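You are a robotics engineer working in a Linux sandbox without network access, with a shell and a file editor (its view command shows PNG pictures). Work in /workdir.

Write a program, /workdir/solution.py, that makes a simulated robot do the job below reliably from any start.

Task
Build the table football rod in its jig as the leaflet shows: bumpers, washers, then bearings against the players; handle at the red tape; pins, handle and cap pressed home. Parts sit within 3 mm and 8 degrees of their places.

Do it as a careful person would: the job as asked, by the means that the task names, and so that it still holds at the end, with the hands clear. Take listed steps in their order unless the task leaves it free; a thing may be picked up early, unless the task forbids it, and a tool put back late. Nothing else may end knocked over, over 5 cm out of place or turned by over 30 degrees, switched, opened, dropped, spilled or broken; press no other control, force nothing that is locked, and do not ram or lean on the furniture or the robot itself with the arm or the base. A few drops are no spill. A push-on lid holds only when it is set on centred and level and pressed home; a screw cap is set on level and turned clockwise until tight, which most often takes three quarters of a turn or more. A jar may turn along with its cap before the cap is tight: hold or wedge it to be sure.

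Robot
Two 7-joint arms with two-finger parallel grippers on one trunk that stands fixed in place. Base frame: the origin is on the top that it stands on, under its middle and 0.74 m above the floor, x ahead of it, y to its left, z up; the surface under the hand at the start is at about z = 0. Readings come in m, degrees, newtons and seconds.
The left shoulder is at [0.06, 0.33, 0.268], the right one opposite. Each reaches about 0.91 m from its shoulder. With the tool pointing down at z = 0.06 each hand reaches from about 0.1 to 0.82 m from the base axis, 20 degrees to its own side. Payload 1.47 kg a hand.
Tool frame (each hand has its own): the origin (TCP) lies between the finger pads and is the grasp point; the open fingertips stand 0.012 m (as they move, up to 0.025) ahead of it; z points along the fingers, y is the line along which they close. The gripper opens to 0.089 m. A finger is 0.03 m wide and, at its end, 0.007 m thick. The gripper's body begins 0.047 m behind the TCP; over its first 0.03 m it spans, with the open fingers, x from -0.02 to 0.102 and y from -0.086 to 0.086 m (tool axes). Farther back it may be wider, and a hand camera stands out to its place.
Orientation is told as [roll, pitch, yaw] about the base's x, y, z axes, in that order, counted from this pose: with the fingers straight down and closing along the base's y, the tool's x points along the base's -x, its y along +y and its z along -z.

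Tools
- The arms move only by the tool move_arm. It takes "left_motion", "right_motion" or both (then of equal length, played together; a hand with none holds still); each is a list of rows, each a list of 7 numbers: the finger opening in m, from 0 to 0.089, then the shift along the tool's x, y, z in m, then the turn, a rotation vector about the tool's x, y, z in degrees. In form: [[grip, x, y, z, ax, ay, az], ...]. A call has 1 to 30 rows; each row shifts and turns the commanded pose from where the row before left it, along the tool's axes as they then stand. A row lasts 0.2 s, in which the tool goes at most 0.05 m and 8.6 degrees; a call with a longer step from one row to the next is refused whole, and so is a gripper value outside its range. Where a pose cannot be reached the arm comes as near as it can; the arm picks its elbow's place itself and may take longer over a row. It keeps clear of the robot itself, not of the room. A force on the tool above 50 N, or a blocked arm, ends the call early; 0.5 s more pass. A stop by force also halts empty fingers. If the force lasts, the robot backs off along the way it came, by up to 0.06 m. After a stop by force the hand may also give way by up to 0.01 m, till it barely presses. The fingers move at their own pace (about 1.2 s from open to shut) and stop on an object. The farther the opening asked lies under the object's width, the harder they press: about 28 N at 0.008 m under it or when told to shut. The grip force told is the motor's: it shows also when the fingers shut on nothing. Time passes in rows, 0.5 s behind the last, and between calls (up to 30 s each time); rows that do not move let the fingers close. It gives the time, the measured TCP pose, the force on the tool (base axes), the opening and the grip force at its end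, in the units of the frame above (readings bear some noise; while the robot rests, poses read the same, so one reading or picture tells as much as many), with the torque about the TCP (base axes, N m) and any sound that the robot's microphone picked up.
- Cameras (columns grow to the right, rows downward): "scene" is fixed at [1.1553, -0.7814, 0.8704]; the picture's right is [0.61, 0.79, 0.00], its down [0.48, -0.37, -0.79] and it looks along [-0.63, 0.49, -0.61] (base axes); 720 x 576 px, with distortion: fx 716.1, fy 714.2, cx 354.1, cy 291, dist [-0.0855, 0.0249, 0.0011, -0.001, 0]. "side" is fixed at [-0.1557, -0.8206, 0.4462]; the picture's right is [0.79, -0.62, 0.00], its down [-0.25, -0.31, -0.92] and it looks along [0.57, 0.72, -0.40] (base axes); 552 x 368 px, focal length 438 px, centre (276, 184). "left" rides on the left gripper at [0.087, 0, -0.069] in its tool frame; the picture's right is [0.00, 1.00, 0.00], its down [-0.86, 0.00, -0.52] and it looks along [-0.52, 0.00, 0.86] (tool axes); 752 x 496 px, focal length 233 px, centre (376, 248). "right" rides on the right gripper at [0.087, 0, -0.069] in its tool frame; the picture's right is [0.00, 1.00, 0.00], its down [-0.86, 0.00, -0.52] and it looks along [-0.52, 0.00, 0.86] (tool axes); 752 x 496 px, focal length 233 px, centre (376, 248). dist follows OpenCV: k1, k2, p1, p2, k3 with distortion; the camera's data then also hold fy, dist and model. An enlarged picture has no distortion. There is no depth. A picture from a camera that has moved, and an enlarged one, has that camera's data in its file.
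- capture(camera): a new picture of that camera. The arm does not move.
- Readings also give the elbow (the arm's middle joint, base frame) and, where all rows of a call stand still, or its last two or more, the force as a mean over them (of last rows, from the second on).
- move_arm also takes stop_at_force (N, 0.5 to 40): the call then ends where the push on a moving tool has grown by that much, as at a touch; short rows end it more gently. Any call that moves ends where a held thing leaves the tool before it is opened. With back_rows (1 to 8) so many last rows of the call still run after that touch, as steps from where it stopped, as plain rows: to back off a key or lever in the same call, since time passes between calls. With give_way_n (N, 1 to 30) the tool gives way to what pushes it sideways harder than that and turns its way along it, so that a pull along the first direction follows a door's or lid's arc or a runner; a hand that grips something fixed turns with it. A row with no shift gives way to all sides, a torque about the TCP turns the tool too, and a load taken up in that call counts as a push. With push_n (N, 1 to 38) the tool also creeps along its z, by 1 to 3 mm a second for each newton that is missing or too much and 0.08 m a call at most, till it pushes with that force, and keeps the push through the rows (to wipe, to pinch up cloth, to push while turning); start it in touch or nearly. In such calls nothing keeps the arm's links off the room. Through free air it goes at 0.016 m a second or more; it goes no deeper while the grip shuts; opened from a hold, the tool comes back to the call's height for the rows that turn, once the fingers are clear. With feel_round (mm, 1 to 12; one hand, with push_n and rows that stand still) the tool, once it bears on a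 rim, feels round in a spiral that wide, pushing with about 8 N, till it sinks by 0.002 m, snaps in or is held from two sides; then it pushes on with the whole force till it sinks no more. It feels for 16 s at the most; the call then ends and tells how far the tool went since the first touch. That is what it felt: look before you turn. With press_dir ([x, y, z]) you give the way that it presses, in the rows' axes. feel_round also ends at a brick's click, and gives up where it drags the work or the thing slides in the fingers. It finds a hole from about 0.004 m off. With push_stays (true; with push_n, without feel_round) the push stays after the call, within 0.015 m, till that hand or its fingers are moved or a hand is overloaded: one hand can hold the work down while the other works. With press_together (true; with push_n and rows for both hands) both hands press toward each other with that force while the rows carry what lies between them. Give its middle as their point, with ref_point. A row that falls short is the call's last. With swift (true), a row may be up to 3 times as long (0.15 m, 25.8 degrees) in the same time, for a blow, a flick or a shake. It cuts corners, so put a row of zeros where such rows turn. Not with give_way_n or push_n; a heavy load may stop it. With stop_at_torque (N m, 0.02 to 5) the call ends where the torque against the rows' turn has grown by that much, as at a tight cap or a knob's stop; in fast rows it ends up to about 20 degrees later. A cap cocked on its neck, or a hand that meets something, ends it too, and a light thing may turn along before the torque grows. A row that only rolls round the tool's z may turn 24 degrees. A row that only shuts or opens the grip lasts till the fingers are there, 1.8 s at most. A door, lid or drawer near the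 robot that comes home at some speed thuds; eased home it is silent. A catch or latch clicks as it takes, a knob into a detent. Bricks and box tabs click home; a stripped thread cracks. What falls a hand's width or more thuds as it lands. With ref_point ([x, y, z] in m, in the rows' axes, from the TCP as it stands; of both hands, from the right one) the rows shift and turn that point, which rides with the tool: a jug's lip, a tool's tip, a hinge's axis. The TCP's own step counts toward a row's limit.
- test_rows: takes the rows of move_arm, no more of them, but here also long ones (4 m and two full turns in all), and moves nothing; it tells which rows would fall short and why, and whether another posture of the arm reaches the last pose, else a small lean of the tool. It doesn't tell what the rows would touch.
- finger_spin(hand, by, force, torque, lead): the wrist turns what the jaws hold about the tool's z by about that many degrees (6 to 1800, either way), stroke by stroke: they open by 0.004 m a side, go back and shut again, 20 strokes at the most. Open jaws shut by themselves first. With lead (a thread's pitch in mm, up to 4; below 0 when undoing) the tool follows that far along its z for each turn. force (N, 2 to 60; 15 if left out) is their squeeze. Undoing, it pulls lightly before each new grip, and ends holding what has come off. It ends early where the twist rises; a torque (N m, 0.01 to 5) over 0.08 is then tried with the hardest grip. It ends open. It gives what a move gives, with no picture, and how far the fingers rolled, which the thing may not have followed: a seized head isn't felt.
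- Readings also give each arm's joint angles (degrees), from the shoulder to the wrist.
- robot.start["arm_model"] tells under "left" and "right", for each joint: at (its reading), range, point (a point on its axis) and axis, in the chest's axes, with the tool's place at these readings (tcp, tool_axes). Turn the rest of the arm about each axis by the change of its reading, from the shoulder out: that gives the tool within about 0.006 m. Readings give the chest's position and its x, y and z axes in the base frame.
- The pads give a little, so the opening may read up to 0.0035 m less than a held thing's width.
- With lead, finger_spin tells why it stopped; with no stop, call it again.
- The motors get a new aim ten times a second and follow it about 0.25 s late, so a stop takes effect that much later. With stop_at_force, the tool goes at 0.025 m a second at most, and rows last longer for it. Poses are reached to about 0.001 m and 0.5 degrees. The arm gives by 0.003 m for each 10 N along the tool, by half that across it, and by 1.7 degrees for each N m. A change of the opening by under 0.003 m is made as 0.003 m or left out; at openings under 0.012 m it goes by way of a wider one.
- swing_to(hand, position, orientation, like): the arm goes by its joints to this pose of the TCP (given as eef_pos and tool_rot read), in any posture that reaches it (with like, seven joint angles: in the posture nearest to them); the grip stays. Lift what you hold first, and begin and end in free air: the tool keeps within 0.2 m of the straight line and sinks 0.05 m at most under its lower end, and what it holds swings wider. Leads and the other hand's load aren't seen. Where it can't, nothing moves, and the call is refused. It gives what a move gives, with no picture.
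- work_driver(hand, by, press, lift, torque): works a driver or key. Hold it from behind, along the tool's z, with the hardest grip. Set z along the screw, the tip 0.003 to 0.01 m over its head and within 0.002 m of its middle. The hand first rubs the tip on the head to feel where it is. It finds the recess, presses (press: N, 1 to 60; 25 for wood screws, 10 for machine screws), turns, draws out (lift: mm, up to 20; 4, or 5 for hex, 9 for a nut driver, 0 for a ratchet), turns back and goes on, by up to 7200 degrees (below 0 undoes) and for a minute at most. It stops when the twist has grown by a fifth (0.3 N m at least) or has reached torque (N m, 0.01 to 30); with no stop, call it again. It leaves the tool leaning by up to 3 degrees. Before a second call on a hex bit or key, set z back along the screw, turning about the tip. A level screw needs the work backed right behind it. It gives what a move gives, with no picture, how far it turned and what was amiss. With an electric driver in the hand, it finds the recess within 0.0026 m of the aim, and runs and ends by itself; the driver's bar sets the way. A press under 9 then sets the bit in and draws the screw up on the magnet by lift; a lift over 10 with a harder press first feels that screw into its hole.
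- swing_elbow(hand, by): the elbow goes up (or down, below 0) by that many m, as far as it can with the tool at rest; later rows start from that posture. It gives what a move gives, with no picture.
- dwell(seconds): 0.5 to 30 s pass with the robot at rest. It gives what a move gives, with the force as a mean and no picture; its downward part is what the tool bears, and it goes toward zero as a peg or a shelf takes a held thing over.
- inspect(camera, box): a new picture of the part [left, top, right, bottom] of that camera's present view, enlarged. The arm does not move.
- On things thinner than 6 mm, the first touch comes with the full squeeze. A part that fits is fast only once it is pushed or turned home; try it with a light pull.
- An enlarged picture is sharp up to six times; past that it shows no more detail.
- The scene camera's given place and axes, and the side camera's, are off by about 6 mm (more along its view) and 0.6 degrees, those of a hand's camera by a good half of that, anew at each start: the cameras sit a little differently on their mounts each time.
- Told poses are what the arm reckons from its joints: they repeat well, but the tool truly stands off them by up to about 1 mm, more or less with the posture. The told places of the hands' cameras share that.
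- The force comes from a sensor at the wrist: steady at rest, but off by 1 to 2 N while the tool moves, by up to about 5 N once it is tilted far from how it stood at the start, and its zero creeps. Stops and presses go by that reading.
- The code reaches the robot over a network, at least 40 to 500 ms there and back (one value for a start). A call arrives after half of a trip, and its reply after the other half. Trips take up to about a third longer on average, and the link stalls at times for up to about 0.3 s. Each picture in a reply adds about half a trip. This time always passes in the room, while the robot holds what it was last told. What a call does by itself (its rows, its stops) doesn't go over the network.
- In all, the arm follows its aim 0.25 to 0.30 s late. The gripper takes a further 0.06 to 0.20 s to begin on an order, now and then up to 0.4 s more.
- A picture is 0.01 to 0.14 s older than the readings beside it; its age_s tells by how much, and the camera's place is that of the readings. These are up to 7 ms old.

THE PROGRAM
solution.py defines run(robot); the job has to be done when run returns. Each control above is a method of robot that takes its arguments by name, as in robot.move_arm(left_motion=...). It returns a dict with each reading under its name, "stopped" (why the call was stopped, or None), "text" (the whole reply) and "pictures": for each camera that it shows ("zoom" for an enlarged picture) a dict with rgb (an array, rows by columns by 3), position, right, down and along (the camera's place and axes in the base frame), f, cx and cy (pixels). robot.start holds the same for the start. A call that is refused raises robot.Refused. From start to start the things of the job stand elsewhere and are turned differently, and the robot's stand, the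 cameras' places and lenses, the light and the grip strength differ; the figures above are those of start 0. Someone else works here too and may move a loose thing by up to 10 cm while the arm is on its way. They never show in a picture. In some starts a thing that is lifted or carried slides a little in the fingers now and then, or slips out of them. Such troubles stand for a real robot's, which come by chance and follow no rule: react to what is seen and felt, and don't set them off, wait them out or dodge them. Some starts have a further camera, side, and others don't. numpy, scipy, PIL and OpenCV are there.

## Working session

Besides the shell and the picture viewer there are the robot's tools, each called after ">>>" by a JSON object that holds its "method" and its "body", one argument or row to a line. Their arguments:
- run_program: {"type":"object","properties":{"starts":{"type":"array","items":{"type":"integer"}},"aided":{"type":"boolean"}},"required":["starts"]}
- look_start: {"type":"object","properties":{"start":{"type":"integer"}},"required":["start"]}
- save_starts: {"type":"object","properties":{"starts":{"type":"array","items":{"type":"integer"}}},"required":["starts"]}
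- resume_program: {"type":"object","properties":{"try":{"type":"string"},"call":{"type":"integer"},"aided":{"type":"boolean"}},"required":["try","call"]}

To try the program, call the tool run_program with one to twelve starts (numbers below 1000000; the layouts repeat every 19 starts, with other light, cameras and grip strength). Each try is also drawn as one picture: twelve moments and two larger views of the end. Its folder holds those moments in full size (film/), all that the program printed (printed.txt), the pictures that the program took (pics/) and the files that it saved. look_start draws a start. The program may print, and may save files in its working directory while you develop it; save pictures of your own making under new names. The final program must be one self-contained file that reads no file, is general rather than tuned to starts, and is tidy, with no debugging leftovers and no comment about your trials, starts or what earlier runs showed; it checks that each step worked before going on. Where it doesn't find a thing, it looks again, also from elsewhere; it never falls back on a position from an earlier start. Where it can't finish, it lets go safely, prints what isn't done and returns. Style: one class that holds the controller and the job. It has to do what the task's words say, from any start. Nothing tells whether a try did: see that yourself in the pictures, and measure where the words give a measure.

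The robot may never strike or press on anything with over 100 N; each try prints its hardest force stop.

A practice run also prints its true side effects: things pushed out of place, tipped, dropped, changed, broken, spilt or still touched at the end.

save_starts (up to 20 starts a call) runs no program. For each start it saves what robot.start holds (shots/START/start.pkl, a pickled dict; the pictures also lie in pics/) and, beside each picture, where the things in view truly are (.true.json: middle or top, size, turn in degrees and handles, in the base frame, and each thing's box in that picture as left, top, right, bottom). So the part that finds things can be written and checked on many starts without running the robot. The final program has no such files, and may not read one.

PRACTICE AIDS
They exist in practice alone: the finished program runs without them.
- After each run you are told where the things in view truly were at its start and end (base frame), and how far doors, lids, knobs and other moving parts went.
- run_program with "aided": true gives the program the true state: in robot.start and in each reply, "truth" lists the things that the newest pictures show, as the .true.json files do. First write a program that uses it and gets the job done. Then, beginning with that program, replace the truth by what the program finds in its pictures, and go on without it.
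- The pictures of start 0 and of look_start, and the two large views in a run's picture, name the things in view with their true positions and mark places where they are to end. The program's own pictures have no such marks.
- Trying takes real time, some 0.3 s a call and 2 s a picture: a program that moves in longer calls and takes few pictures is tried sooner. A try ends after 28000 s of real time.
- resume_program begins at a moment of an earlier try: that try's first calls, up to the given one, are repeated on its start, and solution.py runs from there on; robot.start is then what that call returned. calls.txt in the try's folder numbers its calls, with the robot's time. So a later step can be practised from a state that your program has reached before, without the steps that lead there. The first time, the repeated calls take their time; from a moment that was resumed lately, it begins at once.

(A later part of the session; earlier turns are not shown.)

```bash
cd /workdir && cat src/f_job.py src/z_run.py
```

```text
    # ------------------------------------------------------------------ players, rod and chests

    def station(self, index, height):
        """The pose over one of the jig's three pockets."""
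        return self.all_of("jig")[0].pose @ frame([0.0, STATIONS[index] * MM, height])

    def fitted_at(self, kind, index):
        return min((thing for thing in self.all_of(kind) if thing.fitted),
                   key=lambda thing: np.linalg.norm(spot(thing.pose) - spot(self.station(index, ROD_HEIGHT))))

    def sits(self, hand, thing, goal):
        """Whether a thing that the hand has just let go of is seen to sit at its goal."""
        thing.pose = goal
        if not self.confirm(hand, thing, (2, 2, 0.5, 1.5, 1.5, 2), 0.0045):
            return False
        thing.fitted = not apart(thing.pose, goal, 0.0028, 6.0)
        return thing.fitted

    def fit_player(self, index):
        goal = self.station(index, PLAYER_FLOOR)
        hand, player, _ = self.fetch(self.loose("player"), goal[None])
        self.carry(hand, shifted(goal, Z * HOVER))
        for aside, ahead in PECKS[:5]:
            self.bring(hand, goal @ frame(np.array([-ahead, aside, 9.0]) * MM))
            if 0.0025 < self.feel_down(hand, goal) < 0.007:
                self.play({hand: self.still(hand, 2)}, push_n=6.0, feel_round=3.0, press_dir=(-self.aim[hand][2, :3]).tolist())
            if spot(self.held_pose(hand))[2] < PLAYER_FLOOR + 0.0018:
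                self.release(hand, 0.052)
                return self.sits(hand, player, goal)
            self.shift(hand, Z * 0.006)
            if self.look_in_hand(hand) is None:
                break
        self.shift(hand, Z * HOVER)
        self.put_aside(hand)
        return False

    def groove_line(self, rod):
        """The rod's pose in the players' grooves, with its holes up and over theirs."""
        points = np.array([spot(self.fitted_at("player", index).pose) for index in range(3)])
        along = (points[2] - points[0]) * np.sign((points[2] - points[0]) @ axis(rod.pose, 0))
        return frame([*points.mean(0)[:2], ROD_HEIGHT], turn(Z, heading(along)))

    def make_room(self):
        """Moves loose parts aside that the players or the rod would shut in."""
        movers = [(player, self.station(index, PLAYER_FLOOR)) for index, player in enumerate(self.all_of("player")) if not player.fitted]
        movers += [(self.all_of("rod")[0], self.station(1, ROD_HEIGHT) @ frame(axes=turn(Z, 90.0)))]
        for thing in self.all_of("chest") + self.all_of("pin"):
            if abs(placed(inverse(self.station(1, 0.0)), spot(thing.pose))[0]) < 0.16:
                ways, marks = self.grasps(thing), []
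                for state in (movers, [(mover, mover.pose) for mover, _ in movers]):
                    for mover, pose in state:
                        mover.pose = pose
                    marks.append(self.marks(thing, ways, [thing.pose], 0.005).max(initial=0.0))
                later, now = marks
                if later < min(0.4, 0.8 * now) or max(later, now) < TIGHT:
                    self.fetch([thing], *self.goals(thing.kind, 1), aside=True)
        return True

    def clear_ends(self):
        """Pushes the dish a little aside if its ball stands where the parts have to pass onto the rod."""
        line = inverse(self.groove_line(self.all_of("rod")[0]))

        def intrusion(point):
            along, aside, _ = placed(line, point)
            return min(0.05 - abs(aside), ROD_END + (0.064 if along > 0 else 0.135) - abs(along))

        for dish in self.all_of("dish"):
            if intrusion(spot(dish.pose)) > -0.008:
                for view in self.overlook(spot(dish.pose), 0.19, 0.13):
                    self.measure(view, dish, (4, 4, 0, 0, 0, 8), (0.0, -12.0, 12.0))
            if intrusion(spot(dish.pose)) > 0.0:
                pushes = [turn(Z, yaw) @ axis(dish.pose, 0) * way for yaw in range(0, 360, 90)
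                          for way in np.arange(0.008, 0.037, 0.004)]
                pushes.sort(key=lambda push: 5 * max(intrusion(spot(dish.pose) + push), -0.002) + np.linalg.norm(push))
                for push in pushes:
                    if intrusion(spot(dish.pose) + push) < intrusion(spot(dish.pose)) and self.can_slide(dish, push):
                        plan = self.plan_shove(dish, push)
                        if plan.mark > 0:
                            self.shove(dish, plan)
                            break
        return True

    def rod_grasps(self, rod, goal):
        """A grasp for each hand that suits the rod's place and its goal."""
        options = {}
        for hand in HANDS:
            end, ways = SIDE[hand] * np.sign(axis(rod.pose, 0)[1]), []
            for along, side, roll in product(np.arange(0.06, 0.39, 0.015), (0.0, 180.0), (0.0, -20.0, 20.0)):
                axes = attitude(side, 0.0, roll)
                pose = frame(X * end * along - axes[:, 2] * (tip_reach(0.015) - 0.007), axes)
                room = along - 0.06 * (axes[0, 0] * end < 0)
                ways.append(SimpleNamespace(pose=pose, width=0.015, room=room, demerit=abs(roll) / 150 + abs(room - 0.24)))
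            marks = self.marks(rod, ways, [rod.pose, goal], 0.014)[HANDS.index(hand)].min(0)
            options[hand] = list(zip(marks, ways))
        pairs = [(min(left[0], right[0]) + 0.1 * (left[0] + right[0]), left[1].pose, right[1].pose)
                 for left in options["left"] for right in options["right"] if left[1].room + right[1].room > 0.2]
        mark, *grasps = max(pairs, key=lambda pair: pair[0])
        if mark <= 0:
            raise Trouble("the rod is out of reach")
        return dict(zip(HANDS, grasps))

    def measure_rod(self, rod, points):
        """Corrects the rod's place along its axis and its roll by its tape and holes."""
        views = []
        for point in points:
            for view in self.overlook(point, 0.17, 0.13, yaws=(90.0, 270.0), slants=(15.0, 0.0, 30.0)):
                views.append(view)
                for player in self.all_of("player"):
                    if np.linalg.norm(spot(player.pose) - point) < 0.03:
                        self.measure(view, player, (1.5, 1.5, 0.2, 0.5, 0.5, 1.5), reach=0.003)
        if rod.fitted:
            line = self.groove_line(rod)
            rod.pose = shifted(line, axis(line, 0) * ((spot(rod.pose) - spot(line)) @ axis(line, 0)))
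        results = []
        for roll, slide in product((0.0, -20.0, 20.0), (0.0, -0.004, 0.004)):
            pose = rod.pose @ frame(X * slide, turn(X, roll))
            scenery = self.pieces([rod]) + [(pose, part) for part in DRAWINGS["rod"] if part.solid]
            spread = (3, 0.2, 0.2, 10, 0, 0.05) if rod.fitted else (3, 0.7, 0.2, 10, 0, 0.1)
            results.append(fit(views, "markings", pose, spread, scenery, level_axes(pose)))
        pose, mark = max(results, key=lambda result: result[1])
        if mark > FAIR:
            rod.pose = pose
        return mark > FAIR

    def lay_rod(self):
        rod = self.all_of("rod")[0]
        if not rod.fitted and not self.measure_rod(rod, placed(rod.pose, [X * -0.355, X * -0.17, X * 0.17])):
            self.find_again(rod)
            return False
        goal = self.groove_line(rod)
        grasps = self.rod_grasps(rod, goal)
        for hand in HANDS:
            self.park(hand)
        self.grip_both(0.029)
        for hand in HANDS:
            self.travel(hand, shifted(rod.pose @ grasps[hand], Z * HOVER))
        for hand in HANDS:
            self.settle(hand, shifted(rod.pose @ grasps[hand], Z * 0.02))
            self.shift(hand, -Z * 0.02, step=0.005, stop_at_force=6.0)
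            self.settle(hand, rod.pose @ grasps[hand])
        self.grip_both(0.007)
        self.held = {hand: (rod, grasps[hand]) for hand in HANDS}
        height = ROD_HEIGHT + (0.008 if rod.fitted else 0.034)
        self.shift_both(Z * (height - spot(rod.pose)[2]), step=0.01)
        self.move_all({hand: shifted(goal, Z * (height - ROD_HEIGHT)) @ grasps[hand] for hand in HANDS}, step=0.015)
        self.shift_both(Z * (ROD_HEIGHT + 0.008 - height), step=0.01, rest=2)
        for _ in range(3):
            self.shift_both(np.mean([spot(goal) - spot(self.held_pose(hand)) for hand in HANDS], 0) * [0.6, 0.6, 0.0])
        self.shift_both(-Z * 0.010, step=0.001, rest=1, stop_at_force=3.0)
        self.held = {hand: None for hand in HANDS}
        self.grip_both(0.029)
        self.shift_both(Z * HOVER)
        rod.pose, rod.fitted = goal, True
        if not self.measure_rod(rod, [spot(self.station(index, ROD_HEIGHT)) for index in (2, 1, 0)]):
            return False
        goal = self.groove_line(rod)
        return not apart(rod.pose, goal, 0.0008, 5.0)

    def hole(self, index):
        """The place of the rod's hole at a station, on its axis."""
        rod = self.all_of("rod")[0]
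        if not rod.fitted:
            return spot(self.station(index, ROD_HEIGHT))
        holes = placed(rod.pose, np.outer(STATIONS, X) * MM)
        return holes[np.linalg.norm(holes - spot(self.station(index, ROD_HEIGHT)), axis=1).argmin()]

    def goals(self, kind, index):
        """The poses in which a chest or a pin is held at a station, and the things that it may touch there."""
        if kind == "chest":
            goal = frame([*self.hole(index)[:2], ROD_HEIGHT], self.station(index, 0.0)[:3, :3])
            return goal[None], self.all_of("rod") + self.all_of("player")
        upright = turn(Z, np.arange(0.0, 360.0, 15.0)) @ turn(Y, 90.0)
        return frame([*self.hole(index)[:2], CHEST_TOP + 0.028], upright), ()

    def fit_chest(self, index):
        """The chest comes down on the player's neck, clear of the shorts, and from there slides in between."""
        hand, chest, goal = self.fetch(self.loose("chest"), *self.goals("chest", index))
        self.carry(hand, shifted(goal, Z * HOVER))
        for toward_head in (0.0015, 0.003, 0.0008):
            self.bring(hand, goal @ frame([toward_head, 0.0, 0.014]))
            above = self.feel_down(hand, goal)
            for toward_feet in (0.0002, 0.001, 0.002):
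                if 0.0025 < above < 0.0078:
                    off = spot(goal @ frame(-X * toward_feet)) - spot(self.held_pose(hand))
                    self.shift(hand, off * [1, 1, 0] + Z * 0.0005, rest=1)
                    above = self.feel_down(hand, goal, 4.0)
            if above <= 0.0025:
                self.ease_off(hand)
                self.release(hand, 0.04)
                return self.sits(hand, chest, goal)
            self.shift(hand, Z * 0.006)
        self.shift(hand, Z * HOVER)
        self.put_aside(hand)
        return False

    # ------------------------------------------------------------------ pins

    def set_pin(self, index):
        """Takes a pin and starts it in the holes of a chest and the rod. Returns it, or None if it did not go in."""
        chest = self.fitted_at("chest", index)
        hand, pin, goal = self.fetch(self.loose("pin"), *self.goals("pin", index))
        self.carry(hand, self.held_pose(hand))
        height = CHEST_TOP + DRAWINGS["pin"][1].high[0]
        ahead = unit(axis(goal @ self.held[hand][1], 2) * [1, 1, 0])
        along = axis(self.all_of("rod")[0].pose, 0)

        def depth():
            return height - spot(self.held_pose(hand))[2]

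        for forward, sideways in PECKS[:5]:
            over = frame([*spot(chest.pose)[:2], height + 0.04], goal[:3, :3])
            view = self.carry(hand, over, spot(chest.pose) + Z * 0.014)
            self.measure(view, chest, (1.5, 3, 0.3, 0.5, 0.5, 1.0), reach=0.012)
            touching = frame([*placed(chest.pose, Z * 0.014)[:2], height], goal[:3, :3])
            self.bring(hand, shifted(touching, Z * 0.006 + (ahead * forward + np.cross(Z, ahead) * sideways) * MM))
            self.feel_down(hand, shifted(touching, -Z * 0.012))
            for slide in (0.0, 0.0012, -0.0012, 0.0024, -0.0024):
                if 0.004 < depth() < 0.008:
                    self.shift(hand, Z * 0.002)
                    self.shift(hand, along * (slide + (self.hole(index) - spot(self.held_pose(hand))) @ along), step=0.003)
                    self.feel_down(hand, shifted(touching, -Z * 0.012))
            if depth() >= 0.008:
                self.shift(hand, -Z * (0.018 - depth()), step=0.001, stop_at_force=10.0)
                self.release(hand, 0.024)
                pin.pose = frame(spot(pin.pose), goal[:3, :3])
                return pin
            self.shift(hand, Z * (depth() + 0.02), step=0.005)
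        self.put_aside(hand)
        return None

    def press_pin(self, pin, force):
        """Presses on a pin's head with the shut fingers. Returns the hand, and how proud the pin stays."""
        home = frame([*spot(pin.pose)[:2], CHEST_TOP + 0.004], pin.pose[:3, :3])
        tools = frame(spot(home) + Z * (0.004 + tip_reach(0.0)), np.array([attitude(yaw) for yaw in range(0, 360, 45)]))
        hand, tool, _ = self.handiest([tools, shifted(tools, Z * HOVER)], 0.0, [pin])
        self.park(OTHER[hand])
        self.set_grip(hand, 0.0)
        self.travel(hand, shifted(tool, Z * HOVER))
        self.settle(hand, shifted(tool, Z * (spot(pin.pose)[2] - spot(home)[2] + 0.012)))
        self.move(hand, shifted(tool, Z * 0.003), step=0.002, rest=2, stop_at_force=4.0)
        proud = self.press({hand: tool}, {hand: -Z}, force)[hand]
        pin.pose = shifted(home, Z * proud)
        self.shift(hand, Z * (HOVER - 0.01))
        return hand, proud

    def fit_pin(self, index):
        """Starts a pin, unless one stands in this chest already, and presses it home."""
        standing = [pin for pin in self.all_of("pin") if np.linalg.norm((spot(pin.pose) - self.hole(index))[:2]) < 0.01
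                    and axis(pin.pose, 0)[2] < -0.9]
        pin = standing[0] if standing else self.set_pin(index)
        if pin is None:
            return False
        snaps = self.snaps
        hand, proud = self.press_pin(pin, PRESS)
        self.set_grip(hand, 0.04)
        if proud < -0.003:
            self.find_again(pin)
            return False
        pin.fitted = self.confirm(hand, pin, (2, 2, 0.3, 0, 0, 0), 0.006) and (self.snaps > snaps or proud < 0.0015)
        return pin.fitted

    # ------------------------------------------------------------------ parts that go over the rod's ends

    def on_rod(self, end, distance):
        """The pose on the rod's axis at a distance toward an end, with x inward and z up."""
        rod = self.all_of("rod")[0].pose
        return frame(placed(rod, X * end * distance), turn(Z, heading(-end * axis(rod, 0))))

    def along_rod(self, end, pose):
        return end * placed(inverse(self.all_of("rod")[0].pose), spot(pose))[0]

    def thread(self, kind, end):
        """Takes a part and sets it onto an end of the rod. Returns the part, or None if it did not go on."""
        rod, half = self.all_of("rod")[0], half_length(kind)
        rolls = frame(axes=turn(X, np.append(np.arange(0.0, 360.0, 30.0), [-15.0, 15.0])))
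        if kind not in ONE_WAY:
            rolls = np.concatenate([rolls, rolls @ END_FOR_END])
        before = rod.pose
        hand, thing, goal = self.fetch(self.loose(kind), self.on_rod(end, ROD_END + half + 0.004) @ rolls)
        view = self.carry(hand, shifted(goal, Z * HOVER), placed(rod.pose, X * end * (ROD_END - 0.03)))
        self.measure_end(view, rod)
        goal = rod.pose @ inverse(before) @ goal
        inward = axis(self.on_rod(end, 0.0), 0)
        self.bring(hand, shifted(goal, Z * 0.025 - inward * 0.004))

        def depth():
            return ROD_END + half - self.along_rod(end, self.held_pose(hand))

        for up, aside in PECKS:
            self.bring(hand, shifted(goal, (np.cross(Z, inward) * aside + Z * up) * MM))
            self.shift(hand, inward * 0.016, step=0.001, stop_at_force=6.0)
            if depth() > 0.007:
                break
            self.shift(hand, -inward * (depth() + 0.004), step=0.004)
        entered = depth() > 0.007
        if not entered or self.look_in_hand(hand) is None:
            self.shift(hand, -inward * (depth() + 0.008), step=0.004)
            self.shift(hand, Z * HOVER)
            self.put_aside(hand)
            if not entered and kind in ONE_WAY:
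                thing.pose = thing.pose @ END_FOR_END
            return None
        self.shift(hand, inward * (THREAD[kind] - depth()), step=0.003, stop_at_force=6.0)
        self.release(hand, self.width(hand) + 0.012)
        thing.pose, thing.fitted = self.on_rod(end, self.along_rod(end, thing.pose)), True
        return thing if self.confirm(hand, thing, ON_ROD) else None

    def measure_end(self, view, rod):
        """Corrects the rod's pose, within the play of the pockets, by the bright band on one of its ends."""
        pose, mark = fit([view], "gleam", rod.pose, (0, 0.5, 0, 0, 0, 0.25), self.in_the_way(rod), level_axes(rod.pose), 0.004)
        if mark > FAIR:
            rod.pose = pose

    def push_home(self, things, ends, force):
        """Pushes the parts at the rod's two ends onto their seats with the fingers' edges, both at once so that
        the rod stays put. Returns how far short of their seats they stay together."""
        opening, depth = (0.0, 0.014) if force == PRESS else (0.021, 0.009)
        forks = np.array([frame(axes=turn(X, roll)) @ frame(Z * (tip_reach(opening) - depth), attitude(yaw))
                          for roll in (0.0, -10.0, 10.0, -18.0, 18.0) for yaw in (0.0, 180.0)])
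        starts, goals, ways = {}, {}, {}
        for hand, thing in things.items():
            reach = half_length(thing.kind) + FINGER_EDGE
            first, last = self.along_rod(ends[hand], thing.pose) + reach + 0.008, SEATS[thing.kind] + reach
            stages = [self.on_rod(ends[hand], distance) @ forks for distance in np.linspace(first, last + 0.008, 5)]
            starts[hand] = self.handiest(stages, opening, [thing] + self.all_of("rod"), [hand])[1]
            ways[hand] = axis(self.on_rod(ends[hand], 0.0), 0)
            goals[hand] = shifted(starts[hand], ways[hand] * (first - last))
        self.grip_both(opening)
        for hand in sorted(HANDS, key=lambda hand: SIDE[hand] * spot(self.pose(hand))[1]):
            back = -axis(starts[hand], 2)
            self.travel(hand, shifted(starts[hand], back * HOVER))
            self.settle(hand, shifted(starts[hand], back * 0.03))
            self.move(hand, starts[hand], step=0.005, stop_at_force=4.0)
            self.settle(hand, starts[hand])
        self.move_all({hand: shifted(goals[hand], -ways[hand] * 0.004) for hand in HANDS}, step=0.01, rest=2, stop_at_force=5.0)
        short = self.press(goals, ways, force, 2)
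        self.move_all({hand: shifted(self.aim[hand], -axis(goals[hand], 2) * HOVER) for hand in HANDS})
        for hand, thing in things.items():
            thing.pose = self.on_rod(ends[hand], SEATS[thing.kind] + max(short[hand], 0.0))
        return sum(short.values())

    def threaded(self, kind, end):
        return next((thing for thing in self.all_of(kind) if thing.fitted and self.along_rod(end, thing.pose) > 0), None)

    def fit_pair(self, at_tape, opposite):
        """Sets a part onto each end of the rod, unless it is on already, and pushes both home."""
        things, ends = {}, {}
        for kind, end in ((at_tape, -1), (opposite, 1)):
            hand = HANDS[int(end * axis(self.all_of("rod")[0].pose, 0)[1] < 0)]
            things[hand], ends[hand] = self.threaded(kind, end) or self.thread(kind, end), end
            if things[hand] is None:
                return False
        short = self.push_home(things, ends, PRESS if at_tape == "handle" else 4.0)
        self.grip_both(0.05)
        return all([self.confirm(hand, thing, ON_ROD) for hand, thing in things.items()]) and short < 0.0025

    def check_bearings(self):
        """Whether the bearings have stayed against the players. If not, they and the ends are pushed home again."""
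        gap = 0.0
        for end in (-1, 1):
            bearing = self.threaded("bearing", end)
            if not (self.confirm(self.visit(spot(bearing.pose), 0.17), bearing, ON_ROD) or bearing.fitted):
                raise Trouble("a bearing has come off the rod")
            gap += self.along_rod(end, bearing.pose) - SEATS["bearing"]
        if gap > 0.003:
            self.fit_pair("bearing", "bearing")
            self.fit_pair("handle", "cap")
        return gap <= 0.003

    # ------------------------------------------------------------------ the job

    def steps(self):
        """The leaflet's steps: what each is called, its method and the method's arguments."""
        steps = [("room for the players", self.make_room)]
        steps += [(f"player {index + 1}", self.fit_player, index) for index in range(3)]
        steps += [("room at the ends", self.clear_ends), ("room for the rod", self.make_room), ("rod", self.lay_rod)]
        steps += [(f"chest {index + 1}", self.fit_chest, index) for index in range(3)]
        steps += [(f"pin {index + 1}", self.fit_pin, index) for index in range(3)]
        steps += [(kind + "s", self.fit_pair, kind, kind) for kind in ("bumper", "washer", "bearing")]
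        return steps + [("handle and cap", self.fit_pair, "handle", "cap"), ("last look", self.check_bearings)]

    def insist(self, name, step, *arguments):
        """Does a step, and does it again where its check fails, an arm is blocked or its part gets lost."""
        lost = None
        for _ in range(8):
            try:
                if lost or all(self.held.values()):
                    self.let_go()
                if lost:
                    self.find_again(lost)
                lost = None
                for hand in filter(self.held.get, HANDS):
                    self.put_aside(hand)
                if step(*arguments):
                    return
            except Blocked:
                continue
            except Lost as loss:
                lost = loss.args[0]
        raise Trouble(f"{name} did not pass its check")

    def let_go(self):
        """Sets down what the hands hold and lifts them clear."""
        for hand in HANDS:
            if self.held[hand]:
                self.shift(hand, -Z * spot(self.pose(hand))[2], step=0.005, stop_at_force=3.0)
        for hand in HANDS:
            if self.held[hand] or spot(self.pose(hand))[2] < 0.12:
                self.release(hand, min(MAX_OPENING, self.width(hand) + 0.014))

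    def build(self):
        steps = self.steps()
        try:
            self.take_stock()
            while steps:
                self.insist(*steps[0])
                steps.pop(0)
            if self.snaps < PUSH_FITS:
                print(f"All parts are on their seats and pressed, but {self.snaps} of {PUSH_FITS} push fits were heard to snap.")
        except (Trouble, Lost, Blocked, self.robot.Refused) as trouble:
            print(f"Stopped: {trouble}. Not done: " + ", ".join(step[0] for step in steps))
            self.let_go()
        for hand in HANDS:
            self.park(hand)


def run(robot):
    RodBuilder(robot).build()
```

```bash
cd /workdir && cat src/d_vision.py; cat dev_r.py dev_t.py dev_d.py
```

```text
    def survey(self, stands=STANDS):
        """Pictures of the whole work top, taken by both hands from high up."""
        views = []
        for ahead, aside, pitch in stands:
            for hand in sorted(HANDS, key=lambda hand: SIDE[hand] * spot(self.pose(hand))[1]):
                self.travel(hand, frame([ahead, SIDE[hand] * aside, 0.30], attitude(180.0, pitch)))
            views += [self.enlarge(hand, [left, 0, left + 440, 290]) for hand in HANDS for left in (0, 312)]
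        return views

    def screw_views(self, hand):
        """Pictures of the jig's screws from all round."""
        jig, views = self.all_of("jig")[0], []
        self.park(OTHER[hand])
        for along, yaw, slant, distance in ((0, 180, 0, 0.22), (1, 90, 25, 0.2), (-1, 90, -10, 0.2),
                                            (0, 180, 30, 0.27), (-1, 270, 25, 0.2), (1, 270, -10, 0.2)):
            point = placed(jig.pose, SCREWS.mean(0) + Y * along * SCREWS[:, 1].max())
            self.travel(hand, self.viewpoint(hand, point, distance, yaw, slant))
            views.append(self.snap(hand, point, 0.15 if along else 0.22))
        return views

    def calibrate(self, views):
        """Finds the jig's place, how each camera sits on its hand and how far each arm is off."""
        jig, seen = self.all_of("jig")[0], []
        for view in views:
            for screw in SCREWS:
                pose = jig.pose @ frame(screw)
                if in_view(view, spot(pose), 25.0):
                    pose = search(view, "screw", [pose], 0.012)[0]
                    pose, mark = fit([view], "screw", pose, (3, 3, 0, 0, 0, 0), reach=0.002)
                    if mark > FAIR:
                        seen.append((view, screw, project(view, spot(pose))))
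        if min(sum(view.hand == hand for view, _, _ in seen) for hand in HANDS) < 6:
            raise Trouble("the jig's screws were not seen")
        sigma = np.array([0.02, 0.02, 0, 0, 0, 0.03] + ([0.0035] * 3 + [0.007] * 3 + [0.0006, 0.0006, 0.001]) * 2)

        def unpack(values):
            jig_error, *errors = np.split(values * sigma, [6, 15])
            return (jig.pose @ twist(jig_error), {hand: twist(error[:6]) for hand, error in zip(HANDS, errors)},
                    {hand: error[6:] for hand, error in zip(HANDS, errors)})

        def misses(values):
            pose, mount_error, bias = unpack(values)
            rows = [values]
            for view, screw, pixel in seen:
                local = placed(inverse(view.pose @ mount_error[view.hand]), placed(pose, screw) + bias[view.hand])
                rows.append((local[:2] - (pixel - view.centre) * local[2] / view.f) / 0.0003)
            return np.concatenate(rows)

        values = least_squares(misses, np.zeros(len(sigma)), loss="soft_l1", f_scale=2.0).x
        values = least_squares(misses, values, loss="cauchy", f_scale=2.5).x
        jig.pose, self.mount_error, self.bias = unpack(values)
        self.aim = {hand: shifted(self.aim[hand], -self.bias[hand]) for hand in HANDS}

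    # ------------------------------------------------------------------ finding things

    def all_of(self, kind):
        return [thing for thing in self.things if thing.kind == kind]

    def scenery(self, point, reach, skip=()):
        """The known pieces round a point."""
        return [(pose, part) for pose, part in self.pieces(skip) if np.linalg.norm(gap_to(pose, part, point)) < reach]

    def ground(self, point):
        """The height of the board or of the table under a point."""
        boards = [(thing.pose, DRAWINGS[thing.kind][0]) for thing in self.all_of("jig") + self.all_of("tray")]
        return max([0.0] + [part.high[2] for pose, part in boards if not gap_to(pose, part, point)[:2].any()])

    def resting(self, kind, pose):
        """The pose after a pin's shank has sunk onto the table or onto the edge of a board, unless it is propped up."""
        if kind != "pin" or upright(pose):
            return pose
        level, lengths = frame(spot(pose), level_axes(pose)), np.linspace(0.008, 0.032, 9)
        rises = [self.ground(point) + 0.002 - spot(pose)[2] for point in placed(level, np.outer(lengths, X))]
        least = np.degrees(np.arctan2(rises, lengths)).max()
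        return pose if slope(axis(pose, 0)) > least + 10.0 else level @ frame(axes=turn(Y, -least))

    def squared(self, kind, pose):
        """A freely measured pose without the roll of a round part, and without a slight tilt or gap to the ground."""
        if not askew(kind, pose):
            rise = slope(axis(pose, 0))
            rise -= wrap(rise, 90.0) * (abs(wrap(rise, 90.0)) < 6.0 and kind != "pin")
            pose = frame(spot(pose), level_axes(pose) @ turn(Y, -rise))
        gap = corners_of(kind, pose)[:, 2].min() - self.ground(spot(pose))
        return self.resting(kind, shifted(pose, -Z * gap * (abs(gap) < 0.002)))

    def turnings(self, kind, pose, point, turns):
        return [self.resting(kind, trial) for trial in turned_about(pose, point, np.array(turns))]

    def taken(self, point, kind, skip):
        """Whether a patch at this point belongs to a thing that is known already."""
        skip = list(skip) + ([] if kind in FIXTURES else self.all_of("jig") + self.all_of("tray"))
        skip += self.all_of("rod") if kind == "rest" else []
        return any(np.linalg.norm(gap_to(pose, part, [*point[:2], placed(pose, part.middle)[2]])) < 0.002
                   for pose, part in self.walls + self.pieces(skip))

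    def has_room(self, kind, pose, skip):
        """Whether a part could lie so without being inside another thing, or being a known one."""
        if any(np.linalg.norm(spot(pose) - spot(thing.pose)) < 0.008 for thing in self.all_of(kind)
               if thing.name not in [other.name for other in skip]):
            return False
        skip = list(skip) + self.all_of("leaflet") + (self.all_of("tray") if kind in IN_TRAY else [])
        return self.clearance(corners_of(kind, pose)[None], 0.0, skip)[0] > -0.0025

    def match(self, views, kind, lie, place, skip=()):
        """Fits a thing that lies so to the patch at a place. Returns its pose and a mark."""
        span, step, reach = SWEEPS.get(kind, (180.0, 12.0, 0.0075))
        corners = corners_of(kind)
        lying = shifted(lie, -placed(lie, np.array(KIT[kind].patch) * MM) * [1, 1, 0])
        foot = frame([*place[:2], 0.0 if kind in FIXTURES else self.ground(place)])
        scenery = self.scenery(spot(foot @ lying), np.linalg.norm(corners, axis=1).max() + 0.05, skip)

        def merit(view):
            steepness = unit(spot(view.pose) - place)[2]
            return in_view(view, place, 15.0) * (0.1 + in_view(view, placed(foot @ lying, corners)).mean()) * steepness

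        stands = {}
        for view in sorted(filter(merit, views), key=merit, reverse=True):
            stands.setdefault(tuple(spot(view.pose).round(2)), view)
        views = list(stands.values())[:3]
        views = [view for view in views if merit(view) > 0.6 * merit(views[0])]
        best = foot @ lying, 0.0
        for view in views[:2]:
            pose = search(view, kind, self.turnings(kind, foot @ lying, place, np.arange(-span, span, step)), reach, scenery)[0]
            turns = self.turnings(kind, pose, placed(pose, np.array(KIT[kind].patch) * MM), (0.0, -0.4 * step, 0.4 * step))
            pose = search(view, kind, turns, max(0.0045, reach / 5), scenery)[0]
            spread = (reach / 2 / MM, reach / 2 / MM, 0, 0, 0, step / 2)
            result = fit([view] if kind == "jig" else views, kind, pose, spread, scenery, reach=max(0.003, reach / 4))
            best = max(best, result, key=lambda result: result[1])
            if not FAIR / 3 < best[1] < KIT[kind].sure:
                break
        return best

    def detect(self, views, kind, lie, count, skip=(), beyond=False):
        """Marks and poses for up to so many things of a kind that lie so in the views, besides the known ones."""
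        entry = KIT[kind]
        height = placed(lie, np.array(entry.patch) * MM)[2] + (0.003 if kind in IN_TRAY else 0.0)
        size = 1.8 * DRAWINGS[kind][0].high[1:] if upright(lie) else np.array(entry.size) * MM
        places = [placed(tray.pose, [x * MM, y * MM, height + 0.003]) for tray in self.all_of("tray")
                  for nest, x, y, _, _ in NESTS if nest == kind]
        places += list(patches(views, entry.colours, size, height, self.table | beyond))
        peaks = (place for place in places if not self.taken(place, kind, skip))
        found = []
        for _, place in zip(range(4 + 6 * count), peaks):
            pose, mark = self.match(views, kind, lie, place, skip)
            if mark > entry.sure / 2 and (kind in FIXTURES or self.has_room(kind, pose, skip)):
                found = sorted(found + [(mark, pose)], key=lambda result: -result[0])
                found = [(mark, pose) for index, (mark, pose) in enumerate(found) if not any(
                    np.linalg.norm(spot(pose) - spot(other)) < max(size) for _, other in found[:index])]
            if sum(mark > entry.sure for mark, _ in found) >= count:
                break
        return found[:count]

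    def note(self, views, kinds):
        """Adds the things of these kinds that the views show and that are not known yet."""
        for kind in kinds:
            known = len(self.all_of(kind))
            if known < KIT[kind].count:
                for number, (mark, pose) in enumerate(self.detect(views, kind, LIES[kind], KIT[kind].count - known), known + 1):
                    self.things.append(SimpleNamespace(name=f"{kind} {number}", kind=kind, pose=LIES[kind], fitted=False,
                                                       doubtful=mark < KIT[kind].sure and kind in GRIPS))
                    self.update(self.things[-1], pose)

    def overlook(self, point, distance, span, **wishes):
        """A picture from above a point, in a list that is empty where no hand gets there."""
        hand = self.visit(point, distance, **wishes)
        return [self.snap(hand, point, span)] if hand else []

    def sweep(self):
        """Closer pictures of the whole work top, piece by piece."""
        return [view for index, aside in enumerate(np.arange(-0.54, 0.55, 0.18))
                for ahead in (0.16, 0.36, 0.54)[::1 if index % 2 else -1]
                for view in self.overlook(np.array([ahead, aside, 0.0]), 0.26, 0.3)]

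    def take_stock(self):
        """Finds the jig, calibrates the cameras on it, and finds everything else."""
        views = self.survey()
        self.table = table_top(views)
        self.note(views, ["jig"])
        if not self.things:
            views += self.survey(OTHER_STANDS)
            self.note(views, ["jig"])
        if not self.things:
            raise Trouble("the jig was not found")
        self.calibrate([view for hand in HANDS for view in self.screw_views(hand)])
        for view in views:
            view.pose = shifted(view.pose @ self.mount_error[view.hand], -self.bias[view.hand])
        self.note(views, KIT)
        for look in (lambda: self.survey(OTHER_STANDS), self.sweep):
            if self.missing():
                self.note(look(), KIT)
        if self.missing():
            raise Trouble("not found: " + ", ".join(self.missing()))
        for thing in self.things:
            if thing.doubtful:
                self.find_again(thing)

    def missing(self):
        return [kind for kind in KIT if kind not in ("pin block", "rest", "dish") and len(self.all_of(kind)) < KIT[kind].count]

    def look_round(self, thing, place, reach):
        """Seeks a part near a place, whichever way up it lies and on whatever. Returns False if it is not there."""
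        kind, place = thing.kind, place * [1, 1, 0] + Z * 0.02
        span, views = 2 * (reach + extent(kind)[1]), []
        for slant in (0.0, 35.0, 35.0, 35.0):
            views += self.overlook(place, 0.2, span, slants=(slant,), unlike=views)
        if views:
            pose, mark = hunt(views, kind, place, reach, self.scenery(place, span, [thing]))
            if mark > 0.38:
                self.update(thing, self.squared(kind, pose))
                thing.fitted = kind in IN_TRAY and any(
                    rod.fitted and np.linalg.norm(placed(inverse(rod.pose), spot(pose))[1:]) < 0.004 for rod in self.all_of("rod"))
                return True
        return False

    def find_again(self, thing):
        """Looks for a thing that is not where it was: nearby, all over the table, and then as far beyond it as the
        thing may have rolled. Checks finds from close by."""
        kind, last, refuted = thing.kind, spot(thing.pose) * [1, 1, 0], []
        lies = [LIES[kind]] + ([UPENDED[kind]] if kind in UPENDED else [])
        thing.fitted = False
        if kind in GRIPS and self.look_round(thing, last, 0.08):
            return
        for look, roll in ((lambda: self.overlook(last, 0.28, 0.34), 0.0), (self.survey, 0.0),
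                           (lambda: self.survey(OTHER_STANDS), 0.4), (self.sweep, 0.4)):
            views, beyond = look(), np.linalg.norm(level_grid(0.0) - last, axis=2) < roll
            finds = [find for lie in lies for find in self.detect(views, kind, lie, 2 + len(refuted), [thing], beyond)]
            for first_mark, pose in sorted(finds, key=lambda find: -find[0])[:3 + len(refuted)]:
                place = placed(pose, np.array(KIT[kind].patch) * MM)
                if all(np.linalg.norm(place - other) > 0.02 for other in refuted):
                    close = self.overlook(place, 0.19, 2 * extent(kind)[1] + 0.06)
                    pose, mark = max((self.match(close, kind, lie, place, [thing]) for lie in lies), key=lambda find: find[1])
                    needed = np.clip(1.3 - first_mark / KIT[kind].sure, 0.55, 0.75) * KIT[kind].sure
                    if kind in GRIPS and mark > 0.7 * needed and self.look_round(thing, place, 0.03):
                        return
                    if mark > needed:
                        self.update(thing, pose)
                        return
                    refuted.append(place)
        raise Trouble(f"the {kind} was not found again")

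    def update(self, thing, pose):
        """A part that looks alike from both ends is taken to point about as before, or down."""
        if thing.kind in (*IN_TRAY, "chest") and axis(pose, 0) @ (axis(thing.pose, 0) - 0.3 * Z) < 0:
            pose = pose @ END_FOR_END
        thing.pose = pose

    # ------------------------------------------------------------------ close looks

    def in_the_way(self, thing):
        """The pieces round a thing and in the hands, which may hide it or lie behind it."""
        middle, radius = extent(thing.kind)
        return self.scenery(placed(thing.pose, middle), radius + 0.04, [thing]) + [
            (self.held_pose(hand), part) for hand in HANDS if self.held[hand] for part in DRAWINGS[self.held[hand][0].kind]]

    def measure(self, view, thing, spread, turns=(0.0,), reach=0.009):
        """Corrects a thing's pose by a close view. Returns False if it is not about where it should be."""
        middle, scenery = placed(thing.pose, extent(thing.kind)[0]), self.in_the_way(thing)
        axes = np.eye(3) if upright(thing.pose) else level_axes(thing.pose)
        plane = axes[:, 0], axes[:, 1] * (spread[1] >= spread[0] / 2)
        found = search(view, thing.kind, self.turnings(thing.kind, thing.pose, middle, turns), reach, scenery, plane)[0]
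        pose, mark = max((fit([view], thing.kind, pose, spread, scenery, axes, 0.002) for pose in (thing.pose, found)),
                         key=lambda result: result[1])
        if mark > 0.6 * KIT[thing.kind].sure:
            thing.pose = pose
        return mark > 0.6 * KIT[thing.kind].sure

    def look_at(self, hand, thing, spread, turns=(0.0,), reach=0.009):
        middle, radius = extent(thing.kind)
        return self.measure(self.snap(hand, placed(thing.pose, middle), 2 * radius + 0.035), thing, spread, turns, reach)

    def confirm(self, hand, thing, spread, reach=0.009):
        """Whether a thing is about where it should be, seen from here or else from elsewhere. If not, it is sought."""
        if hand and self.look_at(hand, thing, spread, reach=reach):
            return True
        for slant in (0.0, 30.0):
            hand = self.visit(spot(thing.pose), 0.19, slants=(slant,))
            if hand and self.look_at(hand, thing, spread, reach=reach):
                return True
        self.find_again(thing)
        return False

    def look_in_hand(self, hand, toward=None):
        """Measures how the held thing sits in the fingers. Returns the view, which may take in a point too,
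        or None if the thing has slid too far to be measured."""
        thing, tool, pose = self.held[hand][0], self.pose(hand), self.held_pose(hand)
        middle, radius = extent(thing.kind)
        middle = placed(pose, middle)
        toward = middle if toward is None else toward
        view = self.snap(hand, (middle + toward) / 2, 2 * radius + 0.025 + np.linalg.norm(toward - middle) / 2)
        scenery = self.scenery(middle, radius + 0.1)
        pinch = placed(tool, Z * (tip_reach(self.width(hand)) - 0.005))
        firm = fit([view], thing.kind, pose, (1.2, 0.3, 1.2, 0.3, 1.5, 0.7), scenery, tool[:3, :3], 0.002)
        pivots = float(not upright(pose))
        turns = np.unique(np.array([0.0, -7.0, 7.0, -14.0, 14.0, -24.0, 24.0]) * pivots)
        slid = search(view, thing.kind, turned_about(pose, pinch, turns, axis(tool, 1)), 0.009, scenery, (Z, np.zeros(3)))[0]
        slid = fit([view], thing.kind, slid, (2, 0.3, 3 * pivots, 0.3, 6 * pivots, 1), scenery, tool[:3, :3], 0.003)
        shown = [mark * len(outline(view, thing.kind, pose, scenery).points) for pose, mark in (firm, slid)]
        found, mark = slid if slid[1] > firm[1] + 0.08 and shown[1] > shown[0] else firm
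        if mark < (FAIR if thing.kind == "pin" else 1.75 * FAIR):
            return None
        self.held[hand] = thing, inverse(found) @ tool
        return None if apart(found @ inverse(pose) @ frame(pinch), frame(pinch), 0.0045, 9.0) else view
def run(robot): fresh(robot)
def run(robot):
    DROP.update(bumper=1,washer=2,bearing=1,cap=1,handle=1)
    c=auto(robot,('057_start282','pin_1'),('057_start271','pin_1'),('057_start282','bumpers'),('057_start271','bumpers'),('066_start285','bumpers'),('066_start285','washers'),('066_start285','bearings'),('066_start285','handle_and_cap'))
    again(robot,c[0],c[1])
# dev: lets go of parts on their way, to practise the recovery
RNG=np.random.default_rng(int(time.time())); DROP={}
_carry,_glide,_round,_plan=Dev.carry,Dev.glide,Dev.look_round,Dev.plan
def _drop(s,hand):
    s.due=None; th=s.held[hand][0]; s.robot.log('  DROP',th.name,(spot(s.held_pose(hand))*1e3).round()); s.set_grip(hand,s.width(hand)+.014); s.mind_hold()
def carry(s,hand,pose,toward=None):
    th=s.held[hand][0]
    if DROP.get(th.kind,0)>0 and apart(pose,s.held_pose(hand),.01,10):
        DROP[th.kind]-=1; s.due=int(RNG.integers(2,9)); off=np.append(RNG.uniform(-1,1,2)*[.012,.03],0)
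        try: s.travel(hand,shifted(pose,off)@s.held[hand][1])
        except Blocked: pass
        _drop(s,hand)
    return _carry(s,hand,pose,toward)
def glide(s,hand,pose,angles):
    r=_glide(s,hand,pose,angles)
    if getattr(s,'due',None):
        s.due-=1
        if not s.due: _drop(s,hand)
    return r
Dev.carry,Dev.glide=carry,glide
```

```bash
cd /workdir && cat dev.py dev_a.py c.sh; ls runs | tail -20
```

```text
import pickle, os, sys, time, traceback
np.set_printoptions(precision=4,suppress=True,linewidth=160)
class Proxy:
    def __init__(s,robot,start):
        s.r=robot; s.start=start; s.f=open('log.txt','a'); s.n=0; s.Refused=robot.Refused; s.truth={}; s.pics=[]
    def log(s,*a): print(*a,file=s.f,flush=True)
    def __getattr__(s,name):
        fn=getattr(s.r,name)
        def call(**k):
            s.n+=1
            try: r=fn(**k)
            except s.r.Refused as e:
                s.log(s.n,name,'REFUSED',e); raise
            if 'truth' in r: s.truth=r['truth']
            who='<'.join(f.name for f in traceback.extract_stack()[-2:-7:-1] if f.name not in('run','<module>'))
            if name=='inspect': s.log(s.n,'inspect',k['camera'],who); return r
            if 'time' not in r: return r
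            hs=[h for h in HANDS if k.get('hand')==h or h+'_motion' in k] or HANDS
            opt={a:b for a,b in k.items() if a not in('left_motion','right_motion','hand','position','orientation','like')}
            s.log(s.n,'%.0fs'%r['time'],who,opt or '',*['%s p%s r%s F%s w%.1f/%.0f'%(h[0].upper(),np.round(np.array(r[h+'_eef_pos'])*1e3,1).tolist(),r[h+'_tool_rot'],r[h+'_contact_force'],r[h+'_grip_width']*1e3,r[h+'_grasp_force']) for h in hs],
                  ('q%s'%np.round(r[hs[0]+'_joint angles']).astype(int).tolist() if name=='swing_to' else ''), 'STOP '+str(r['stopped'])[:150] if r['stopped'] else '',
                  ' | '.join(l[:260] for l in r['text'].split('\n') if not l.startswith(('left_','right_','chest','time')) and l.strip() and 'joints allow' not in l and 'stops so far' not in l and (not r['stopped'] or 'heard' in l)))
            return r
        return call
def dump(b,name):
    d={k:v for k,v in b.__dict__.items() if k!='robot' and not callable(v)}
    pickle.dump((b.robot.start,d,b.robot.n),open(name+'.pkl','wb')); b.robot.log('CHECKPOINT',name,b.robot.n)
def restore(cls,robot,path):
    start,d,n=pickle.load(open(path,'rb')); b=cls.__new__(cls); b.snaps=0; b.setbacks=[]; b.__dict__.update(d); b.walls=[(p,piece(q.colour,q.corners*1e3)) for p,q in b.walls]; b.table=np.pad(b.table,((0,0),((860-b.table.shape[1])//2,)*2)); b.robot=Proxy(robot,start); b.robot.n=n; return b
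# dev: records pictures, fits and steps
_mv,_fit=make_view,fit
PEEK=();TRU=()
REC=SimpleNamespace(n=0,b=None,quiet=0,mark=0)
def make_view(picture,pose,hidden,hand=None):
    v=_mv(picture,pose,hidden,hand); v.rgb=picture['rgb']; return v
def fit(views,kind,pose,spread,scenery=(),axes=np.eye(3),reach=0.003):
    p,m=_fit(views,kind,pose,spread,scenery,axes,reach)
    if not REC.quiet and kind!='screw':
        d=inverse(frame(spot(pose),axes))@p@inverse(pose)@frame(spot(pose),axes)
        REC.b.robot.log('   fit',kind,'v%s'%[v.n for v in views],'m%.2f'%m,(spot(p)*1e3).round(1).tolist(),'h%.1f'%heading(axis(p,0)),'d',(spot(d)*1e3).round(1).tolist(),Rotation.from_matrix(d[:3,:3]).as_rotvec(degrees=True).round(1).tolist())
        for v in views: pickle.dump((v.n,kind,pose,p,m,spread,[(a,b.colour,b.corners,b.solid) for a,b in scenery] if 0 else None),open('fits.pkl','ab'))
    return p,m
_hunt=hunt
def hunt(*a):
    r=_hunt(*a); REC.mark=r[1]; return r
class Dev(RodBuilder):
    def enlarge(s,hand,box):
        REC.b=s; v=RodBuilder.enlarge(s,hand,box); s.count=v.n=getattr(s,'count',0)+1
        pickle.dump(dict(rgb=cv2.imencode('.png',v.rgb)[1],f=v.f,centre=v.centre,pose=v.pose,hand=hand,tool=s.pose(hand),width=s.width(hand),things=[(t.name,t.kind,t.pose) for t in s.things],held={h:x and (x[0].name,x[1]) for h,x in s.held.items()}),open('v%03d.pkl'%v.n,'wb'))
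        s.robot.log('   pic',v.n); return v
    def detect(s,views,kind,*a):
        REC.quiet=1; r=RodBuilder.detect(s,views,kind,*a); REC.quiet=0
        s.robot.log('  DETECT',kind,[((spot(p)*1e3).round().astype(int).tolist(),round(heading(axis(p,0))),round(m,2)) for m,p in r]); return r
    def look_in_hand(s,hand,toward=None):
        g=s.held[hand][1]; k=s.held[hand][0].kind; v=RodBuilder.look_in_hand(s,hand,toward); d=inverse(s.held[hand][1])@g
        s.robot.log('  INHAND',k,'ok' if v else 'SLID',(spot(inverse(s.held[hand][1]))-spot(inverse(g))).round(4)*1e3,round(angle_between(d,np.eye(4)),1)); return v
    def find_again(s,thing):
        was=spot(thing.pose); RodBuilder.find_again(s,thing); s.robot.log('  FOUND',thing.name,(was*1e3).round(),'->',(spot(thing.pose)*1e3).round(),'upright'*int(upright(thing.pose)))
    def look_round(s,thing,place,reach):
        REC.quiet=1; n=getattr(s,'count',0); r=RodBuilder.look_round(s,thing,place,reach); REC.quiet=0
        s.robot.log('  ROUND',thing.name,(place*1e3).round(),reach,'v%d-%d'%(n+1,s.count),r,'m%.2f'%REC.mark,*([(spot(thing.pose)*1e3).round(1),'h%.0f x%.0f z%.0f'%(heading(axis(thing.pose,0)),slope(axis(thing.pose,0)),slope(axis(thing.pose,2)))] if r else []))
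        dump(s,'ck_round%d'%s.count); return r
    def plan(s,thing,*a,**k):
        p=RodBuilder.plan(s,thing,*a,**k)
        if not hasattr(p,'way'): return p
        s.robot.log('  PLAN',thing.name,p.hand,'direct' if p.direct else 'via %s'%(spot(p.goal)*1e3).round(),'%.2f'%p.mark,'w%.0f dem%.2f'%(p.way.width*1e3,p.way.demerit),'pinch'*p.way.slanted,'tilt%.0f'%(90-slope(axis(p.goal,2)))); return p
    def shove(s,thing,plan):
        s.robot.log('  SHOVE',thing.name,plan.hand,(plan.push*1e3).round(),'%.2f'%plan.mark); RodBuilder.shove(s,thing,plan)
    def peek(s,point,span=0.09,hand=None,cams=('scene','side')):
        for c in cams:
            P=s.robot.start['pictures'].get(c)
            if P is None: continue
            v=SimpleNamespace(f=P['f'],centre=np.array([P['cx'],P['cy']]),pose=told_pose(P)); m=project(v,point); h=max(P['rgb'].shape[1]/12,v.f*span/2/depth_of(v,point)); hh=np.array([h,h*.8])
            m=np.clip(m,hh,np.array(P['rgb'].shape[1::-1])-hh)
            im=s.robot.inspect(camera=c,box=[int(x) for x in (*(m-hh),*(m+hh))])['pictures']['zoom']['rgb']; cv2.imwrite('k%04d_%s.png'%(s.robot.n,c),im[...,::-1])
        if hand: im=s.snap(hand,point,0.06).rgb; cv2.imwrite('k%04d_%s.png'%(s.robot.n,hand),im[...,::-1])
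    def feel_down(s,hand,goal,force=3.0):
        kind=s.held[hand][0].kind; r=RodBuilder.feel_down(s,hand,goal,force); s.robot.log('   above %.1f'%(r*1e3))
        if kind in PEEK and spot(goal)[2]>0.04: s.peek(spot(goal)-Z*.018,hand=hand)
        return r
    def insist(s,name,step,*a):
        REC.b=s; dump(s,'ck_'+name.replace(' ','_'))
        if name==getattr(s,'until',None): raise SystemExit
        def logged(*a):
            try: r=step(*a)
            except (Lost,Blocked) as e: s.robot.log('STEP',name,type(e).__name__); print(name,type(e).__name__); raise
            s.robot.log('STEP',name,r,'snaps',s.snaps)
            if TRU: tru(s,*TRU)
            if not r: print(name,'again')
            return r
        RodBuilder.insist(s,name,logged,*a)
def fresh(robot,until=None):
    b=Dev(Proxy(robot,robot.start)); REC.b=b; b.until=until
    try: b.build()
    except SystemExit: pass
    dump(b,'end')
def again(robot,run,name,until=None,ck=None):
    b=restore(Dev,robot,glob.glob(f'/workdir/runs/{run}*/ck_{ck or name}.pkl')[0]); REC.b=b; b.until=until; b.take_stock=lambda:None
    if run=='020':
        for k in ('cap','handle'):
            t=b.all_of(k)[0]; p=t.pose; t.pose=LIES[k]; b.update(t,p)
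    steps=b.steps(); names=[s[0].replace(' ','_') for s in steps]; b.steps=lambda: steps[names.index(name):]
    try: b.build()
    except SystemExit: pass
    dump(b,'end')
import glob
def raw(robot,run,name,n=0):
    b=restore(Dev,robot,glob.glob(f'/workdir/runs/{run}*/ck_{name}.pkl')[0]); REC.b=b; b.state=robot.start; b.robot.n=n
    for h in HANDS: b.aim[h]=b.pose(h); b.held[h]=None; b.opening[h]=max(0.0,b.width(h))
    return b
def tru(b,*names):
    r=b.robot.r.capture(camera='scene'); t=r.get('truth'); t=t if isinstance(t,list) else [x for v in t.values() for x in (v if isinstance(v,list) else [v])]
    b.robot.log('TRUTH',*[(x['name'],x['centre'],x.get('yaw'),x.get('tilt')) for x in t if isinstance(x,dict) and any(n in x.get('name','') for n in names)])
def auto(robot,*cands):
    def gap(c):
        d=pickle.load(open(glob.glob(f'/workdir/runs/{c[0]}*/ck_{c[1]}.pkl')[0],'rb'))[1]['state']
        return sum(np.linalg.norm(np.subtract(d[h+'_eef_pos'],robot.start[h+'_eef_pos'])) for h in HANDS)+abs(d['time']-robot.start['time'])/1e3
    return min(cands,key=gap)
#!/bin/bash
# c.sh RUN FROM TO : compact log between two patterns
sed -n "/$2/,/$3/p" /workdir/runs/$1*/log.txt | grep -v 'inspect\|pic [0-9]' | sed -e 's/play<//; s/move_all<//; s/move<//; s/shift<//; s/stops so far.*//; s/stopped in row \([0-9]*\) ([a-z]* hand): the force on the tool changed.*/r\1/; s/{.stop_at_force.: \([0-9.]*\)}/<\1N>/; s/<logged//; s/<insist//g; s/, /,/g; s/-0\.0\([],]\)/0\1/g; s/\([[,]\)0\.0\([],]\)/\10\2/g; s/^\([0-9]*\) [0-9]*s /\1 /' | cut -c1-${W:-150}
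063_start293
064_start282
065_start282
066_start285
066_start298
066_start299
066_start300
066_start302
066_start303
067_start285
068_start282
069_start282
070_start282
071_start282
072_start282
073_start282
074_start282
075_start282
076_start282
077_start285
```

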